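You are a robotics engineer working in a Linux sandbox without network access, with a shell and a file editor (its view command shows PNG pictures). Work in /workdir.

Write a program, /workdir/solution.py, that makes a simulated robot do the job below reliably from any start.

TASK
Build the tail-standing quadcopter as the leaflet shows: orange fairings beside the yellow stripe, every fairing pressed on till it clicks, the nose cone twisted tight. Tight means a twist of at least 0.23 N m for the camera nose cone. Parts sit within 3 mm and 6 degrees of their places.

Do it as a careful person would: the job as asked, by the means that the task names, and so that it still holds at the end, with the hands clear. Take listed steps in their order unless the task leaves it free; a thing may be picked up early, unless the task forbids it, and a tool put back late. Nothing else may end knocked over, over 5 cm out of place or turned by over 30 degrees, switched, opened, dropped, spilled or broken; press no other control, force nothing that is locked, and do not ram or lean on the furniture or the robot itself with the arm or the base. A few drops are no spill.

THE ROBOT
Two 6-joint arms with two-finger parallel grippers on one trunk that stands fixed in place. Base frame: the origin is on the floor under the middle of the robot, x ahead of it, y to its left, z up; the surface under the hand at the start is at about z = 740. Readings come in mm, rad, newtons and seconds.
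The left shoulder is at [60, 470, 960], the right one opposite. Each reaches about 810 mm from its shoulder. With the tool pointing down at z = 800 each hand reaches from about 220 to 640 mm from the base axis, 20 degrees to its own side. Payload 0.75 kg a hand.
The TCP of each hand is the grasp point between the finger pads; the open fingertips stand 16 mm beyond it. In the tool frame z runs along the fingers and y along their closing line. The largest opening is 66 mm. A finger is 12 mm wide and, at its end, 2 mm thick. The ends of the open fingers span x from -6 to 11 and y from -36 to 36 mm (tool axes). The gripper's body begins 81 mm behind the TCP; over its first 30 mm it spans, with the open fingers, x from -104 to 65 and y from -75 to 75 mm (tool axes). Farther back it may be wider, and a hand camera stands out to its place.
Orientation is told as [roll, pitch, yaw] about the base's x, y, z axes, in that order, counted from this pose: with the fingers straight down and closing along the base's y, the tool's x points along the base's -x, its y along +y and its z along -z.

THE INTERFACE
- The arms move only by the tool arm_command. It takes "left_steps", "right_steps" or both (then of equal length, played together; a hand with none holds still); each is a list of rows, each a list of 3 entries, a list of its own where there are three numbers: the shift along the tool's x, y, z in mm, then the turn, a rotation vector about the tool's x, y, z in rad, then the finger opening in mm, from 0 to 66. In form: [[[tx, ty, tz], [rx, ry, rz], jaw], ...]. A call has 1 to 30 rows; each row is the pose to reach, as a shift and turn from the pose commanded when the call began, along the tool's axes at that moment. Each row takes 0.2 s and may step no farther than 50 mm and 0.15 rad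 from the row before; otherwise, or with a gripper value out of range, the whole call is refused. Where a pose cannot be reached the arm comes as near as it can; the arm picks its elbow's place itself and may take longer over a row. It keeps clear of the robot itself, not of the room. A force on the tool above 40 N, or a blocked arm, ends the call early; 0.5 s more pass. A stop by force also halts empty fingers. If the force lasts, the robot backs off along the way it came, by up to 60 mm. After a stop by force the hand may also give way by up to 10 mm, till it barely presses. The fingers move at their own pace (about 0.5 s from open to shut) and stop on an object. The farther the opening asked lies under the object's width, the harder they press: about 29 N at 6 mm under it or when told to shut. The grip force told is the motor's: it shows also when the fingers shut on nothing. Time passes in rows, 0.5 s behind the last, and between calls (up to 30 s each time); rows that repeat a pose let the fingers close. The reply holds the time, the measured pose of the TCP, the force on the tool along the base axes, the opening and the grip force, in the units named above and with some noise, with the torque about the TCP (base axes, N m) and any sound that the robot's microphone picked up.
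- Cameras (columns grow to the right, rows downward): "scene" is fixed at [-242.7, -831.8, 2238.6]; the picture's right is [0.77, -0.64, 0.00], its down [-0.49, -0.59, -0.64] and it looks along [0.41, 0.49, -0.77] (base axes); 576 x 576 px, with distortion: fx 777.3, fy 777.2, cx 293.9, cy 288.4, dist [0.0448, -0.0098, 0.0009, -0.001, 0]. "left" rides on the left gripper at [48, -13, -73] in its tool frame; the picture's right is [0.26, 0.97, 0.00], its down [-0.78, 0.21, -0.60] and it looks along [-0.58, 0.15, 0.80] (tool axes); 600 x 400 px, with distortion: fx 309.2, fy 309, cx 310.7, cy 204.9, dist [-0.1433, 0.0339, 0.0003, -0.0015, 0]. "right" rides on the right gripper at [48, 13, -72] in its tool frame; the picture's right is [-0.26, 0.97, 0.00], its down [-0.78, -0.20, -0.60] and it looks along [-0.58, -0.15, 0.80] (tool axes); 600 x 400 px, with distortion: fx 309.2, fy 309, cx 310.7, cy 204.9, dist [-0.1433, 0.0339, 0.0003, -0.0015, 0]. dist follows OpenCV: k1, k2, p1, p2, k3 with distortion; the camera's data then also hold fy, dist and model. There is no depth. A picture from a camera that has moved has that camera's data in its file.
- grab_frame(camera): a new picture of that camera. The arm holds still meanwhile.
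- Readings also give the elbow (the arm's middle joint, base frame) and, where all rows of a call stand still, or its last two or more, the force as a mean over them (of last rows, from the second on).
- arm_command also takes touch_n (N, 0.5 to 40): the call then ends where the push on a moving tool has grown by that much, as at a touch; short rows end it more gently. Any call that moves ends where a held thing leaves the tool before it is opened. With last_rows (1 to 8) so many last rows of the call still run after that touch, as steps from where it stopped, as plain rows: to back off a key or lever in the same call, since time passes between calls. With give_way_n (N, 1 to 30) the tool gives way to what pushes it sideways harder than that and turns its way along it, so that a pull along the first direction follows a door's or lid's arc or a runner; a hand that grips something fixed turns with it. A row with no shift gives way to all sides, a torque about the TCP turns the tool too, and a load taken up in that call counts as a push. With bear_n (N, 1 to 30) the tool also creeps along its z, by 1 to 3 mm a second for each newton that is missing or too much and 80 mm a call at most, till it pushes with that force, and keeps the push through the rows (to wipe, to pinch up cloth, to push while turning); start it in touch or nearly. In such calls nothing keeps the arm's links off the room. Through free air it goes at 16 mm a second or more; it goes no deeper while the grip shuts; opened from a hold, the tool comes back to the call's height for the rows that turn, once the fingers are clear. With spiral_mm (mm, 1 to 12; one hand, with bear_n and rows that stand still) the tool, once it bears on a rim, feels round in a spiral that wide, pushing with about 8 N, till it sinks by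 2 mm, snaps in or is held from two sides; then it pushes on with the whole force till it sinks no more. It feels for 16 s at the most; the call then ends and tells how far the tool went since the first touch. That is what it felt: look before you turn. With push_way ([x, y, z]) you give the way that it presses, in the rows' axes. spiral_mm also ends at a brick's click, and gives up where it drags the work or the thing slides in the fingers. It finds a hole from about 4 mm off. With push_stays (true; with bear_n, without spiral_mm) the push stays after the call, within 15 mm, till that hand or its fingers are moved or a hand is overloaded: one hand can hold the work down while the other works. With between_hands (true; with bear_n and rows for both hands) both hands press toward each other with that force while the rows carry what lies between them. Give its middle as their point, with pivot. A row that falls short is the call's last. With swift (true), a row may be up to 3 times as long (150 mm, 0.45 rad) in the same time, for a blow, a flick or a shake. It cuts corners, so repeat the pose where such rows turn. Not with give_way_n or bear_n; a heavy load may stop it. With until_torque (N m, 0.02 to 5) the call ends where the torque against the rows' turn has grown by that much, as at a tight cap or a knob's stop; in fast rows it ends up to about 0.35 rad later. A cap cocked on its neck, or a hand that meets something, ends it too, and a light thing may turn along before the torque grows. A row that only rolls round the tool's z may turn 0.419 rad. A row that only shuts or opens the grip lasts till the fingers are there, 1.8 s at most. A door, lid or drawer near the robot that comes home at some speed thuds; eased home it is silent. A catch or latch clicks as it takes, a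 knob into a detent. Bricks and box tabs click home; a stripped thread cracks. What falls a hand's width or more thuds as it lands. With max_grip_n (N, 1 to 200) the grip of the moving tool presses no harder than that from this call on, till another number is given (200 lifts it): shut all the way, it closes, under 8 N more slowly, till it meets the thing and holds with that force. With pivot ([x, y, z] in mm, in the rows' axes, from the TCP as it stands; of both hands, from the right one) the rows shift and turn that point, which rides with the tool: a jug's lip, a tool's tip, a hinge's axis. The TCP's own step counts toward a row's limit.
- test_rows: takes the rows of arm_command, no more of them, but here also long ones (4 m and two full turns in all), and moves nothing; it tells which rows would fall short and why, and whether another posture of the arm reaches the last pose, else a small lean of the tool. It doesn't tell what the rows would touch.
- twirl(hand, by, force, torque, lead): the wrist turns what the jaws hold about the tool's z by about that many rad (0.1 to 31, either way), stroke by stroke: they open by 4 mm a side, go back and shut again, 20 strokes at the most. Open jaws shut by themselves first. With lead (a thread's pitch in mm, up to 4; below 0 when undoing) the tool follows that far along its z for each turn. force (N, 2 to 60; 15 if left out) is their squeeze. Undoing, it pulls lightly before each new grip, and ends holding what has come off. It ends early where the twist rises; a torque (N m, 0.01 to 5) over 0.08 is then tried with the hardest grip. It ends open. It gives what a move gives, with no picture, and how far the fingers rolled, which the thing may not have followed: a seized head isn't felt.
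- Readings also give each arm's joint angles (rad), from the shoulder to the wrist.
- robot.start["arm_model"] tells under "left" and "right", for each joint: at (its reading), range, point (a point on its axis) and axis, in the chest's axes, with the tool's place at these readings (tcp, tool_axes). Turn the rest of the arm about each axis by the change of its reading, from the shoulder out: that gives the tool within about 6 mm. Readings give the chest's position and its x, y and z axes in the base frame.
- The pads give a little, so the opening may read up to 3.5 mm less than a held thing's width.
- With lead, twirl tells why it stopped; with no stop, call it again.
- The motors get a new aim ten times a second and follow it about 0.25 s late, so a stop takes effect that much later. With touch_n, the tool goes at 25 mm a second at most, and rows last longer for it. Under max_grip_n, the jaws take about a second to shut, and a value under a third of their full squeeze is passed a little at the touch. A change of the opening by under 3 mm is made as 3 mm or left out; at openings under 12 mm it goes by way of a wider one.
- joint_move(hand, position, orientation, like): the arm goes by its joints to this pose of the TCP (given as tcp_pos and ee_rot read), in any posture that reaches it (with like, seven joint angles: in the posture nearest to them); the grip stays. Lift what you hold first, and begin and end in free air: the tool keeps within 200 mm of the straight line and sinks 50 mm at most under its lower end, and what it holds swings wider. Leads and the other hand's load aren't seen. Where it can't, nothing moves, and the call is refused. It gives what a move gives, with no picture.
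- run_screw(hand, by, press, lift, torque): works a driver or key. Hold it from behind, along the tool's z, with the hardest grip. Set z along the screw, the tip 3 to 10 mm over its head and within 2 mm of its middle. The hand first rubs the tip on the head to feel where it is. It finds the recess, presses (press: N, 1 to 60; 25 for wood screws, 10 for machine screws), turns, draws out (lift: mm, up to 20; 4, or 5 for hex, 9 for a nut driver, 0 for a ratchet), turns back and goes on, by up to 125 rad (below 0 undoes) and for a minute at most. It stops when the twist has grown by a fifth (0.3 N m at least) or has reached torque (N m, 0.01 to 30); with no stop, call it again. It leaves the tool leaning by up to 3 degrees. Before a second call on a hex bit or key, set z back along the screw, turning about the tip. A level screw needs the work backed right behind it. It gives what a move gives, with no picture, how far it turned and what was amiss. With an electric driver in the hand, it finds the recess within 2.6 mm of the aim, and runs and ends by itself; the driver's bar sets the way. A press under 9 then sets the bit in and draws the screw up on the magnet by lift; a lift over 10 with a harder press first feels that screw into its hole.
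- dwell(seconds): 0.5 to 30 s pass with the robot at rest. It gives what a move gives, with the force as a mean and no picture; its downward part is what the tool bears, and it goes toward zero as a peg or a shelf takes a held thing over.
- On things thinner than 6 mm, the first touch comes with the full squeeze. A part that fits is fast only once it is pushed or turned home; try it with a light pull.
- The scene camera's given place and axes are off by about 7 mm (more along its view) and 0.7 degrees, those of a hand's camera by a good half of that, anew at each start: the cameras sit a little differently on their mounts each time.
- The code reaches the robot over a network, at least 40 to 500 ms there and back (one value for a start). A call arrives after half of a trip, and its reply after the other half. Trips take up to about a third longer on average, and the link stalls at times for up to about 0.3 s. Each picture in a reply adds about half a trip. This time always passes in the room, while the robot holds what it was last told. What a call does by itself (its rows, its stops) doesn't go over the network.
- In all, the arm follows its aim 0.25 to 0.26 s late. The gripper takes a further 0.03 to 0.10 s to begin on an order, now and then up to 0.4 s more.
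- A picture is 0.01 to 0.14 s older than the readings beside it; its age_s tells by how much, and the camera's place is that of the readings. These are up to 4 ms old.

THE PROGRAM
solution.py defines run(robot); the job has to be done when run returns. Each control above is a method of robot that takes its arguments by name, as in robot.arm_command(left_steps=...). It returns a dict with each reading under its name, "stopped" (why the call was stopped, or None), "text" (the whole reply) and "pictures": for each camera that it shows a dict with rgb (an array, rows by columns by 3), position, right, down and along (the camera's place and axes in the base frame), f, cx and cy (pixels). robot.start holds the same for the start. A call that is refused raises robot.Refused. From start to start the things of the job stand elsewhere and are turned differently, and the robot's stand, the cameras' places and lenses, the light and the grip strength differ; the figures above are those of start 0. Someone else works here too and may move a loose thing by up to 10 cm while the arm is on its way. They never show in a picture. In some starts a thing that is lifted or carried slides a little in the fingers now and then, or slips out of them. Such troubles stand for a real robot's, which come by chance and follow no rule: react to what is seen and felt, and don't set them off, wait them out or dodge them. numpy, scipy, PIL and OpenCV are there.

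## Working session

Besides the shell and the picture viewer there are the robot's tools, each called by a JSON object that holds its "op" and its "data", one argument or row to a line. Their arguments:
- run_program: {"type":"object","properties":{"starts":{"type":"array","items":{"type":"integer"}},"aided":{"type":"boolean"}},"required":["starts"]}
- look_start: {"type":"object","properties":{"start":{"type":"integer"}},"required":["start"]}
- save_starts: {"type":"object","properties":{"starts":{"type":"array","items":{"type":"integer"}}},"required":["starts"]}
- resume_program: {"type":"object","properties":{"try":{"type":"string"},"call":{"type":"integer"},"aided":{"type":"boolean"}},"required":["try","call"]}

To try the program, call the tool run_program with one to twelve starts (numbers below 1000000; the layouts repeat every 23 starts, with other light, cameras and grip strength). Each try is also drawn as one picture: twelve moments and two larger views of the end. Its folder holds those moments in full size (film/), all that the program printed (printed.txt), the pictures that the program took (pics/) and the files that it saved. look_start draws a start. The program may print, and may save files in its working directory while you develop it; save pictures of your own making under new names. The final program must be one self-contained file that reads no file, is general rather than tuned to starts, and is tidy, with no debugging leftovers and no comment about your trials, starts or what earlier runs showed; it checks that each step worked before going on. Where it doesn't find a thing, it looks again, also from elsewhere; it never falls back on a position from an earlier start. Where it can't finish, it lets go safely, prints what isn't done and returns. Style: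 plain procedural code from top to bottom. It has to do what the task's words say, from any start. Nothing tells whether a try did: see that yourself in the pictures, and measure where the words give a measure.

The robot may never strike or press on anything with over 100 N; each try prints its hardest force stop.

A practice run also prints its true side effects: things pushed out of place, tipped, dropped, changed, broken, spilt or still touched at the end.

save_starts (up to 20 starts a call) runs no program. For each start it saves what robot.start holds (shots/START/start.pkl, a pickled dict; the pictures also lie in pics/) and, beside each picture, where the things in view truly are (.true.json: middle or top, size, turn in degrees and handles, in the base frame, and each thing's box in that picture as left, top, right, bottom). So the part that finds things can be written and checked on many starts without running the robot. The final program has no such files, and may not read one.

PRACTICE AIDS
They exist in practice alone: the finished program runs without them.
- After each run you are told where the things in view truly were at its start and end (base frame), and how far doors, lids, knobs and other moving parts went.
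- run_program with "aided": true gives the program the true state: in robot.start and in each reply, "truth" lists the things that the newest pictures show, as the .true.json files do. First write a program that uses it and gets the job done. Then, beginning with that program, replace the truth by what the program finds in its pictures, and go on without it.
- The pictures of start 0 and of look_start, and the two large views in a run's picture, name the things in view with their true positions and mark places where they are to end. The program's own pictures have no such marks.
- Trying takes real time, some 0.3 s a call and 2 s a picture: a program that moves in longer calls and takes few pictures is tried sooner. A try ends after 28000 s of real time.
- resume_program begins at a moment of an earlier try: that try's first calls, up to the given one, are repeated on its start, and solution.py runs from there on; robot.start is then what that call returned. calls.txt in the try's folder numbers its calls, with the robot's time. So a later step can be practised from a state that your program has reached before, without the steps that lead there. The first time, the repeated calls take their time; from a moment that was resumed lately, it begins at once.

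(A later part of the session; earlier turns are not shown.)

```bash
cd /workdir && wc src/*.py && cat mk.sh && cat src/head.py src/parts.py src/vision.py
```

```text
   258   1574  11817 src/arm.py
    84    550   4211 src/arm0.py
    96    565   4625 src/calib.py
    65    432   3799 src/dbg.py
    13    152   1068 src/e1.py
    21    188   1482 src/e10.py
    30    256   1882 src/e11.py
    28    217   1682 src/e12.py
    29    223   1823 src/e13.py
    27    230   1732 src/e14.py
    21    175   1254 src/e15.py
    43    337   2382 src/e16.py
    18    131   1028 src/e17.py
    20    180   1372 src/e18.py
    25    196   1491 src/e19.py
    40    441   2620 src/e2.py
    39    300   2163 src/e20.py
     5     17    261 src/e21.py
     9     27    348 src/e22.py
     8     26    335 src/e23.py
    36    343   2384 src/e3.py
    18    106    828 src/e30.py
    39    274   2052 src/e31.py
    36    235   1808 src/e32.py
     9     62    429 src/e4.py
    36    218   1993 src/e40.py
    54    401   3110 src/e8.py
    52    425   2980 src/e9.py
   244   1602  12239 src/find.py
    15     40    380 src/full.py
    74    555   3699 src/hand.py
     8     20    172 src/head.py
   130    802   5970 src/parts.py
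   367   2582  19271 src/plan.py
   500   2553  21374 src/task.py
   358   2077  15434 src/vision.py
   317   1933  15481 src/watch.py
    37    259   1793 src/x_base.py
    41    331   2160 src/x_exp.py
    56    524   3219 src/x_kin.py
  3306  21559 164151 total
#!/bin/bash
cd /workdir/src; cat head.py vision.py parts.py arm.py calib.py hand.py find.py plan.py watch.py task.py "$@" > ../solution.py; python3 -m py_compile ../solution.py
import itertools

import cv2
import numpy as np
from scipy.spatial import ConvexHull
from scipy.spatial.distance import cdist
from scipy.spatial.transform import Rotation



# ---------------------------------------------------------------- the parts, in mm

FUSELAGE_TOP, SHOULDER_RING, SLOT_FLOOR, BAY_FLOOR, RAIL_PLACE = 137.0, 131.0, 66.0, 81.0, 17.88
RING_PLACE, RING_HEIGHT, FLANGE_TOP, MOTOR_FOOT = 72.1, 11.9, 5.37, -22.4
STAND_HEIGHT, STAND_SEATS = 38.0, (-81, -27, 27, 81)
DIAGONALS = np.pi / 4 + np.arange(4) * np.pi / 2
LENS = pose((-19.9, 0, 62.35), Ry(-1.19))


def fuselage_shape():
    """The origin is on the table under its axis and the stripe faces -x."""
    shape = new_shape()
    add_hull(shape, [(26 * np.cos(a), 26 * np.sin(a), z) for a in np.arange(8) * np.pi / 4 for z in (6, 66)])
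    add_lathe(shape, [(27.9, 66.2), (27.9, SHOULDER_RING)])
    add_lathe(shape, [(24.63, SHOULDER_RING), (24.63, FUSELAGE_TOP)])
    neck, head = 2.85, 5.89
    mouth, flank = np.sqrt(24.63 ** 2 - neck ** 2), np.sqrt(27.9 ** 2 - neck ** 2)
    half_slot = [(mouth, neck), (22.43, neck), (22.43, head), (17.6, head)]
    for angle in DIAGONALS:
        T = pose(R=Rz(angle))
        add_lines(shape, [(x, y, FUSELAGE_TOP) for x, y in half_slot] + [(x, -y, FUSELAGE_TOP) for x, y in half_slot[::-1]], T, step=1.2)
        add_lines(shape, [(14.05, -14.05, FUSELAGE_TOP), (14.05, 14.05, FUSELAGE_TOP)], T)
        for side in (-1, 1):
            add_lines(shape, [(flank, neck * side, SHOULDER_RING), (flank, neck * side, SLOT_FLOOR + 1)], T)
        for radius, z in ((24.63, FUSELAGE_TOP), (27.9, SHOULDER_RING)):
            add_arc(shape, radius, z, T, np.arcsin(neck / radius), np.pi / 2 - np.arcsin(neck / radius))
    add_lines(shape, [(-27.44, y, z) for y, z in ((-6.44, 71.1), (6.44, 71.1), (6.44, 126.6), (-6.44, 126.6))], closed=True)
    return shape


def jig_shape():
    """The fuselage with the plate and the posts around it."""
    shape = fuselage_shape()
    add_arc(shape, 106.95, 6.1, step=4)
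    add_hull(shape, [(106 * np.cos(a), 106 * np.sin(a), z) for a in np.arange(20) * np.pi / 10 for z in (0, 6)])
    for angle in DIAGONALS:
        for side in (-1, 1):
            add_box(shape, (84.23, 95.67), sorted((13.04 * side, 18.52 * side)), (6.1, 65.5), pose(R=Rz(angle)), 2.5, foot=False)
        add_arc(shape, 1.48, 8.1, pose(Rz(angle - np.pi / 4) @ [91.85, 0, 0]))
    return shape


def wing_shape():
    """The origin is under the back of the rail and x runs toward the ring."""
    shape = new_shape()
    head, neck, height = 5.58, 2.63, 64.0
    half_rail = [(10.63, neck), (4.26, neck), (4.26, head), (0, head)]
    add_lines(shape, [(x, y, height) for x, y in half_rail] + [(x, -y, height) for x, y in half_rail[::-1]], step=1.2)
    for x, y in itertools.product((0, 4.26), (-head, head)):
        add_lines(shape, [(x, y, 4), (x, y, height)])
    toe = [(x, y, 0) for x in (0.85, 3.4) for y in (-3.35, 3.35)]
    add_lines(shape, [(0, -head, 4), toe[0], toe[1], (0, head, 4)], step=1.2)
    add_hull(shape, toe + list(itertools.product((0, 4.26), (-head, head), (4, height))))
    add_hull(shape, list(itertools.product((4.26, 10.63), (-neck, neck), (0, height))))
    a = np.arange(128) * np.pi / 64
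    up, across = np.cos(a), np.sin(a) * (1 - 0.06 * np.cos(a) + 0.46 * np.cos(a) ** 2)
    root = np.c_[10.63 + 0 * a, 6.41 * across, 32.2 * (1 + up)]
    tip = np.c_[53.82 + 0 * a, 6.0 * across, 17.3 * (1 + up)]
    add_loft(shape, root, tip)
    add_lines(shape, root[::2], closed=True, step=9)
    add_lines(shape, tip[::3], closed=True, step=9)
    T = pose((RING_PLACE, 0, 0))
    add_lathe(shape, [(17.48, 0), (17.48, RING_HEIGHT)], T)
    for radius, z in ((17.48, 0), (17.48, RING_HEIGHT), (11.77, RING_HEIGHT)):
        add_arc(shape, radius, z, T)
    return shape


def bullet_shape(radius, bore, shoulder, height):
    shape = new_shape()
    a = np.linspace(0, np.pi / 2, 14)[:-1]
    add_lathe(shape, [(radius, 0)] + list(zip(radius * np.cos(a) ** 1.1, shoulder + (height - shoulder) * np.sin(a))) + [(0.01, height)])
    add_arc(shape, radius, 0)
    add_arc(shape, bore, 0)
    return shape


def cone_shape():
    """The lens looks toward -x."""
    shape = bullet_shape(27.7, 25.1, 30.7, 76.1)
    add_arc(shape, 7.72, 0, LENS)
    add_arc(shape, 4.73, 0, LENS)
    add_lathe(shape, [(7.72, -4), (7.72, 0)], LENS)
    return shape


def battery_shape():
    shape = new_shape()
    add_box(shape, (-13.65, 13.65), (-13.65, 13.65), (0, 73.6))
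    add_lines(shape, [(-13.65, -13.65, 6.2), (13.65, -13.65, 6.2), (13.65, 13.65, 6.2), (-13.65, 13.65, 6.2)], closed=True)
    return shape


def motor_shape():
    """The origin is in the plane on which the flange rests."""
    shape = new_shape()
    add_lathe(shape, [(14.2, 0), (14.2, 4.57), (13.4, FLANGE_TOP)])
    add_lathe(shape, [(6.98, FLANGE_TOP), (6.98, 17.0), (6.18, 17.8)])
    for radius, z in ((14.2, 0), (14.2, 4.57), (6.98, FLANGE_TOP), (6.98, 17.0)):
        add_arc(shape, radius, z)
    add_lathe(shape, [(11.0, MOTOR_FOOT), (11.0, 0)])
    add_lathe(shape, [(2.5, -31), (2.5, MOTOR_FOOT)])
    add_arc(shape, 11.0, MOTOR_FOOT)
    add_arc(shape, 11.0, -14.06)
    return shape


def stand_shape():
    shape = new_shape()
    add_box(shape, (-109.8, 109.8), (-23.9, 23.9), (33, STAND_HEIGHT), step=3)
    for ends in ((-109.6, -102), (102, 109.6)):
        add_box(shape, ends, (-30, 30), (0, 33), step=3)
    return shape


def leaflet_shape():
    """The origin is under the middle of the sheet's lower edge, and the sheet leans back toward x."""
    shape = new_shape()
    sheet = [(0, -210, 1), (0, 210, 1), (139, 210, 264), (139, -210, 264)]
    add_lines(shape, sheet, closed=True, step=6)
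    add_hull(shape, sheet + [(x + 4, y, z - 1) for x, y, z in sheet])
    add_hull(shape, [(x, y, z) for y in (-150, 150) for x, z in ((6, 0), (193, 0), (100, 175))])
    return shape


FUSELAGE, JIG, WING = fuselage_shape(), jig_shape(), wing_shape()
FAIRING, CONE, BATTERY, MOTOR = bullet_shape(17.55, 14.7, 19.7, 42.0), cone_shape(), battery_shape(), motor_shape()
STAND, LEAFLET = stand_shape(), leaflet_shape()
# ---------------------------------------------------------------- poses

def turn(vector):
    return cv2.Rodrigues(np.array(vector, float))[0]


def turn_of(R):
    return Rotation.from_matrix(R).as_rotvec()


def Rx(a):
    return turn([a, 0, 0])


def Ry(a):
    return turn([0, a, 0])


def Rz(a):
    return turn([0, 0, a])


def pose(p=(0, 0, 0), R=np.eye(3)):
    T = np.eye(4)
    T[:3, :3] = R
    T[:3, 3] = p
    return T


def inv(T):
    return pose(-T[:3, :3].T @ T[:3, 3], T[:3, :3].T)


def apply(T, points):
    return np.asarray(points, float) @ T[:3, :3].T + T[:3, 3]


def nudged(T, step):
    """T shifted by step[:3] and turned about its own origin by step[3:], both in base axes."""
    return pose(T[:3, 3] + step[:3], turn(step[3:]) @ T[:3, :3])


def gap(T, start):
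    """The step that nudges start into T."""
    return np.r_[T[:3, 3] - start[:3, 3], turn_of(T[:3, :3] @ start[:3, :3].T)]


def raised(T, height):
    return pose((0, 0, height)) @ T


def turned(T, angle, point=(0, 0, 0)):
    """T turned about the vertical through a point of its own."""
    place = apply(T, point)
    return pose(place, Rz(angle)) @ pose(-place) @ T


def bearing(vector):
    return np.arctan2(vector[1], vector[0])


def levelled(T):
    return pose(T[:3, 3], Rz(bearing(T[:3, 0])))


def unit(v):
    return v / np.maximum(np.linalg.norm(v, axis=-1, keepdims=True), 1e-12)


def wrap(angle, period=2 * np.pi):
    return (angle + period / 2) % period - period / 2


# ---------------------------------------------------------------- shapes

def new_shape():
    """Edge samples with their tangents, smooth outlines, and convex hulls that hide what lies behind."""
    return dict(points=np.zeros((0, 3)), tangents=np.zeros((0, 3)), lathes=[], lofts=[], hulls=[])


def add_lines(shape, corners, T=np.eye(4), closed=False, step=1.5):
    corners = apply(T, corners)
    ends = np.roll(corners, -1, 0) if closed else corners[1:]
    for a, b in zip(corners, ends):
        n = max(1, int(np.linalg.norm(b - a) / step + 0.137))
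        share = (np.arange(n) + 1.0) / (n + 1)
        shape['points'] = np.vstack([shape['points'], a + share[:, None] * (b - a)])
        shape['tangents'] = np.vstack([shape['tangents'], np.tile(unit(b - a), (n, 1))])


def add_arc(shape, radius, z, T=np.eye(4), start=0.0, end=2 * np.pi, step=1.5):
    n = max(8, int(radius * (end - start) / step + 0.137))
    a = start + (np.arange(n) + 0.5) / n * (end - start)
    shape['points'] = np.vstack([shape['points'], apply(T, np.c_[radius * np.cos(a), radius * np.sin(a), z + 0 * a])])
    shape['tangents'] = np.vstack([shape['tangents'], np.c_[-np.sin(a), np.cos(a), 0 * a] @ T[:3, :3].T])


def add_hull(shape, corners, T=np.eye(4)):
    corners = apply(T, corners)
    planes = ConvexHull(corners).equations
    planes = planes[np.unique(planes.round(3), axis=0, return_index=True)[1]]
    middle = corners.mean(0)
    shape['hulls'].append((planes, middle, np.linalg.norm(corners - middle, axis=1).max(), corners))


def add_box(shape, x, y, z, T=np.eye(4), step=1.5, foot=True):
    ring = [(x[0], y[0]), (x[1], y[0]), (x[1], y[1]), (x[0], y[1])]
    for level in z if foot else z[1:]:
        add_lines(shape, [(a, b, level) for a, b in ring], T, True, step)
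    for a, b in ring:
        add_lines(shape, [(a, b, z[0]), (a, b, z[1])], T, step=step)
    add_hull(shape, [(a, b, level) for a, b in ring for level in z], T)


def add_lathe(shape, profile, T=np.eye(4), step=1.5):
    """A convex body of revolution about z; profile lists (radius, z) from the bottom up."""
    profile = np.array(profile, float)
    rows = []
    for a, b in zip(profile, profile[1:]):
        n = max(1, int(np.linalg.norm(b - a) / step + 0.137))
        normal = unit(np.array([b[1] - a[1], a[0] - b[0]]))
        rows += [np.r_[a + (k + 0.5) / n * (b - a), normal] for k in range(n)]
    shape['lathes'].append((np.array(rows), T))
    coarse = profile[np.unique(np.linspace(0, len(profile) - 1, 6).round().astype(int))]
    a = np.arange(16) * np.pi / 8
    add_hull(shape, np.vstack([np.c_[r * np.cos(a), r * np.sin(a), z + 0 * a] for r, z in coarse]), T)


def add_loft(shape, first, second):
    """A convex body ruled between two closed curves with equally many points."""
    shape['lofts'].append((first, second))
    add_hull(shape, np.vstack([first[::4], second[::4]]))


def middle_of(shape):
    return np.mean([hull[1] for hull in shape['hulls']], 0)


def edges_seen_from(shape, eye):
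    """All edge samples of a shape, with the outlines of its smooth parts as they appear from eye."""
    points, tangents = [shape['points']], [shape['tangents']]
    for rows, T in shape['lathes']:
        local = apply(inv(T), eye)
        r, z, nr, nz = rows.T
        cosine = (nr * r + nz * (z - local[2])) / np.maximum(nr * np.hypot(*local[:2]), 1e-9)
        for side in (-1, 1):
            a = np.arctan2(local[1], local[0]) + side * np.arccos(np.clip(cosine, -1, 1))
            P = np.c_[r * np.cos(a), r * np.sin(a), z]
            tangent = unit(np.cross(np.c_[nr * np.cos(a), nr * np.sin(a), nz], P - local))
            points.append(apply(T, P))
            tangents.append(tangent @ T[:3, :3].T * (np.abs(cosine) < 1)[:, None])
    for first, second in shape['lofts']:
        normals = np.cross(np.roll(first, -1, 0) - first, second - first)
        front = ((first - eye) * normals).sum(1) > 0
        share = np.linspace(0.03, 0.97, 36)[:, None]
        for k in (np.argmax(front & ~np.roll(front, 1)), np.argmax(~front & np.roll(front, 1))):
            points.append(first[k] + share * (second[k] - first[k]))
            tangents.append(np.tile(unit(second[k] - first[k]), (len(share), 1)))
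    return np.vstack(points), np.vstack(tangents)


def hidden(points, eye, bodies, swell=-0.25):
    """Which of the points cannot be seen from eye for the bodies, each a (shape, pose)."""
    out = np.zeros(len(points), bool)
    for shape, T in bodies:
        back = inv(T)
        start = apply(back, eye)
        rays = apply(back, points) - start
        length = np.linalg.norm(rays, axis=1)
        for planes, middle, radius, _ in shape['hulls']:
            along = np.clip(rays @ (middle - start) / length ** 2, 0, 1)
            miss = np.linalg.norm(start + along[:, None] * rays - middle, axis=1)
            near = np.flatnonzero(~out & (miss < radius + max(swell, 0)))
            if len(near) == 0:
                continue
            slope = rays[near] @ planes[:, :3].T
            cross = (swell - planes[:, :3] @ start - planes[:, 3]) / np.where(np.abs(slope) < 1e-9, 1e-9, slope)
            enter = np.where(slope <= -1e-9, cross, 0).max(1)
            leave = np.where(slope > -1e-9, cross, 1).min(1)
            out[near[enter < np.minimum(leave, 1)]] = True
    return out


# ---------------------------------------------------------------- cameras

def project(lens, X):
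    """Pixels of points given in a camera's frame."""
    z = np.maximum(X[..., 2], 1.0)
    x, y = np.clip(X[..., 0] / z, -2, 2), np.clip(X[..., 1] / z, -2, 2)
    k1, k2, p1, p2, k3 = lens['dist']
    r2 = x * x + y * y
    radial = 1 + r2 * (k1 + r2 * (k2 + r2 * k3))
    u = x * radial + 2 * p1 * x * y + p2 * (r2 + 2 * x * x)
    v = y * radial + p1 * (r2 + 2 * y * y) + 2 * p2 * x * y
    return np.stack([lens['f'] * u + lens['cx'], lens['fy'] * v + lens['cy']], -1)


def rays_of(lens, pixels):
    K = np.array([[lens['f'], 0, lens['cx']], [0, lens['fy'], lens['cy']], [0, 0, 1]])
    xy = cv2.undistortPoints(np.asarray(pixels, float).reshape(-1, 1, 2), K, np.asarray(lens['dist'], float))[:, 0]
    return np.c_[xy, np.ones(len(xy))]


def make_view(picture):
    """A picture prepared for measuring, with the camera's pose as it is told."""
    axes = np.column_stack([picture['right'], picture['down'], picture['along']])
    told = pose(picture['position'], Rotation.from_matrix(axes).as_matrix())
    lens = dict(f=picture['f'], fy=picture.get('fy', picture['f']), cx=picture['cx'], cy=picture['cy'],
                dist=np.asarray(picture.get('dist', np.zeros(5)), float))
    rgb = np.asarray(picture['rgb']).astype(np.float32)
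    return dict(rgb=rgb, tone=cv2.GaussianBlur(rgb, (0, 0), 0.6), lens=lens, told=told, T=told.copy(),
                free=np.ones(rgb.shape[:2], bool))


def pixels_of(view, points):
    return project(view['lens'], apply(inv(view['T']), points))


def in_picture(view, pixels, margin=3):
    height, width = view['free'].shape
    u, v = pixels[..., 0], pixels[..., 1]
    inside = (u > margin) & (u < width - 1 - margin) & (v > margin) & (v < height - 1 - margin)
    return inside & view['free'][np.clip(v, 0, height - 1).round().astype(int), np.clip(u, 0, width - 1).round().astype(int)]


def sample(image, pixels):
    grid = pixels.astype(np.float32)
    return cv2.remap(image, grid[..., 0], grid[..., 1], cv2.INTER_LINEAR, borderMode=cv2.BORDER_REPLICATE)


def outlines(view, shape, T):
    """The polygons in the picture that a body's hulls cover."""
    polygons = []
    for _, middle, radius, corners in shape['hulls']:
        to_camera = inv(view['T']) @ T
        if len(corners) <= 24 and radius > 0.15 * np.linalg.norm(apply(to_camera, middle)):
            share = np.linspace(0, 0.5, 7)[:, None, None, None]
            corners = (corners * share + corners[:, None] * (1 - share)).reshape(-1, 3)
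        X = apply(to_camera, corners)
        X = X[X[:, 2] > 0.45 * np.hypot(X[:, 0], X[:, 1])]
        if len(X) > 2:
            polygons.append(cv2.convexHull(project(view['lens'], X).astype(np.float32))[:, 0])
    return polygons


def filled(polygons, size):
    mask = np.zeros(size, np.uint8)
    for polygon in polygons:
        cv2.fillConvexPoly(mask, np.round(16 * polygon).astype(np.int32), 1, shift=4)
    return mask


def cover(view, bodies):
    return filled([polygon for shape, T in bodies for polygon in outlines(view, shape, T)], view['free'].shape)


def visible_edges(view, shape, T, bodies):
    """Edge samples of one body that this view should show: indices, points, pixels and normals in the picture."""
    eye = view['T'][:3, 3]
    points, tangents = edges_seen_from(shape, apply(inv(T), eye))
    to_camera = inv(view['T']) @ T
    X = apply(to_camera, points)
    pixels = project(view['lens'], X)
    along = project(view['lens'], X + 0.1 * tangents @ to_camera[:3, :3].T) - pixels
    speed = np.linalg.norm(along, axis=1) * np.linalg.norm(X, axis=1) / (0.1 * view['lens']['f'])
    keep = np.flatnonzero((X[:, 2] > 15) & (speed > 0.2) & in_picture(view, pixels))
    keep = keep[~hidden(apply(T, points[keep]), eye, bodies)]
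    return keep, points[keep], pixels[keep], unit(along[keep, ::-1] * [1, -1])


def edge_strength(view, pixels, normals, reach):
    """Contrast across each edge sample, at half-pixel offsets along its normal."""
    offsets = np.arange(-2 * reach - 4, 2 * reach + 5) * 0.5
    line = pixels[:, None] + offsets[None, :, None] * normals[:, None]
    side = normals[:, None, ::-1] * [1, -1]
    tone = sum(sample(view['tone'], line + k * side) for k in (-1.2, 0, 1.2)) / 3
    change = np.linalg.norm(tone[:, 3:] - tone[:, :-3], axis=2) / np.sqrt(3)
    level = (tone[:, 3:] + tone[:, :-3]).mean(2) / 2
    return (offsets[3:] + offsets[:-3]) / 2, change, level


def find_edges(view, pixels, normals, reach):
    """Offset to the likeliest edge within reach pixels of each sample, and how much to trust it."""
    offsets, change, level = edge_strength(view, pixels, normals, int(np.ceil(reach)))
    middle = change[:, 1:-1]
    clear = np.clip((middle - 1.0) / (4 + 0.06 * level[:, 1:-1]), 0, None)
    peak = (middle >= change[:, :-2]) & (middle > change[:, 2:])
    worth = peak * clear / (1 + 0.5 * clear) * np.exp(-(offsets[1:-1] / reach) ** 2)
    k = worth.argmax(1)
    n = np.arange(len(k))
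    a, b, c = change[n, k], change[n, k + 1], change[n, k + 2]
    offset = offsets[k + 1] + 0.5 * np.clip(0.5 * (a - c) / np.minimum(a - 2 * b + c, -1e-6), -0.5, 0.5)
    return offset, np.minimum(clear[n, k], 1) ** 2 * (worth[n, k] > 0)


def pixel_slopes(view, points, normals):
    """How far each point moves along its normal in the picture per mm along the base axes."""
    base = pixels_of(view, points)
    return np.stack([((pixels_of(view, points + 0.01 * axis) - base) * normals).sum(1) / 0.01 for axis in np.eye(3)], 1)


def edge_maps(view, blur):
    """Edge contrast for eight directions of the normal, saturated so that faint edges count too."""
    if blur not in view:
        tone = cv2.GaussianBlur(view['rgb'], (0, 0), 1.0)
        gx, gy = (cv2.Sobel(tone, cv2.CV_32F, *d, scale=0.125) for d in ((1, 0), (0, 1)))
        xx, xy, yy = (gx * gx).mean(2), (gx * gy).mean(2), (gy * gy).mean(2)
        size = np.sqrt(xx + yy)
        clear = np.clip((size - 0.6) / (1.5 + 0.025 * tone.mean(2)), 0, 1) * view['free']
        angle = 0.5 * np.arctan2(2 * xy, xx - yy)
        maps = [(clear * np.cos(angle - k * np.pi / 8) ** 12).astype(np.float32) for k in range(8)]
        view[blur] = np.array([cv2.GaussianBlur(m, (0, 0), blur) - cv2.GaussianBlur(m, (0, 0), 3 * blur + 3) for m in maps])
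    return view[blur]


def edge_score(view, pixels, normals, blur):
    """Mean edge response for sets of samples; the last axis but one runs over the samples."""
    maps = edge_maps(view, blur)
    way = np.round(np.arctan2(normals[..., 1], normals[..., 0]) * 8 / np.pi).astype(int) % 8
    u = np.clip(pixels[..., 0] + 0.5, 0, maps.shape[2] - 1).astype(int)
    v = np.clip(pixels[..., 1] + 0.5, 0, maps.shape[1] - 1).astype(int)
    return (maps[way, v, u] * in_picture(view, pixels, 1)).mean(-1)


def edge_terms(view, shape, T, bodies, reach):
    """For one body in one view: offsets of the edges found, their weights, and their slopes by a nudge of the body."""
    _, points, pixels, normals = visible_edges(view, shape, T, bodies)
    if len(points) < 6:
        return np.zeros((0, 6)), np.zeros(0), np.zeros(0)
    offsets, weights = find_edges(view, pixels, normals, reach)
    points = apply(T, points)
    slopes = pixel_slopes(view, points, normals)
    return np.c_[slopes, np.cross(points - T[:3, 3], slopes)], offsets, weights


def match(views, shape, T, spread, others=(), reaches=(5, 4, 3, 2, 1.5), guess=None):
    """The pose that lays a body's edges on those of the pictures, what they tell of it, and the share that fits.

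    spread is the covariance of the nudge that may lead from the guess to the true pose."""
    guess = T if guess is None else guess
    belief = np.linalg.inv(spread)
    for reach in reaches:
        terms = [edge_terms(view, shape, T, [(shape, T)] + list(others), reach) for view in views]
        J, offsets, weights = (np.concatenate(part) for part in zip(*terms))
        step, misfit, known = np.zeros(6), offsets, np.zeros((6, 6))
        for k in range(5):
            width = max(0.6, reach / (1 + 0.7 * k))
            trust = weights / (1 + (misfit / width) ** 2) ** 2 / width ** 2
            known = J.T @ (J * trust[:, None])
            step = np.linalg.solve(known + belief, J.T @ (trust * offsets) - belief @ gap(T, guess))
            misfit = offsets - J @ step
        T = nudged(T, step)
    good = (weights * (np.abs(misfit) < 0.7)).sum()
    return dict(T=T, known=known, share=good / max(len(weights), 1), count=good)


def spread_of(shift, angle):
    return np.diag(np.r_[np.ones(3) * shift, np.ones(3) * angle] ** 2)
```

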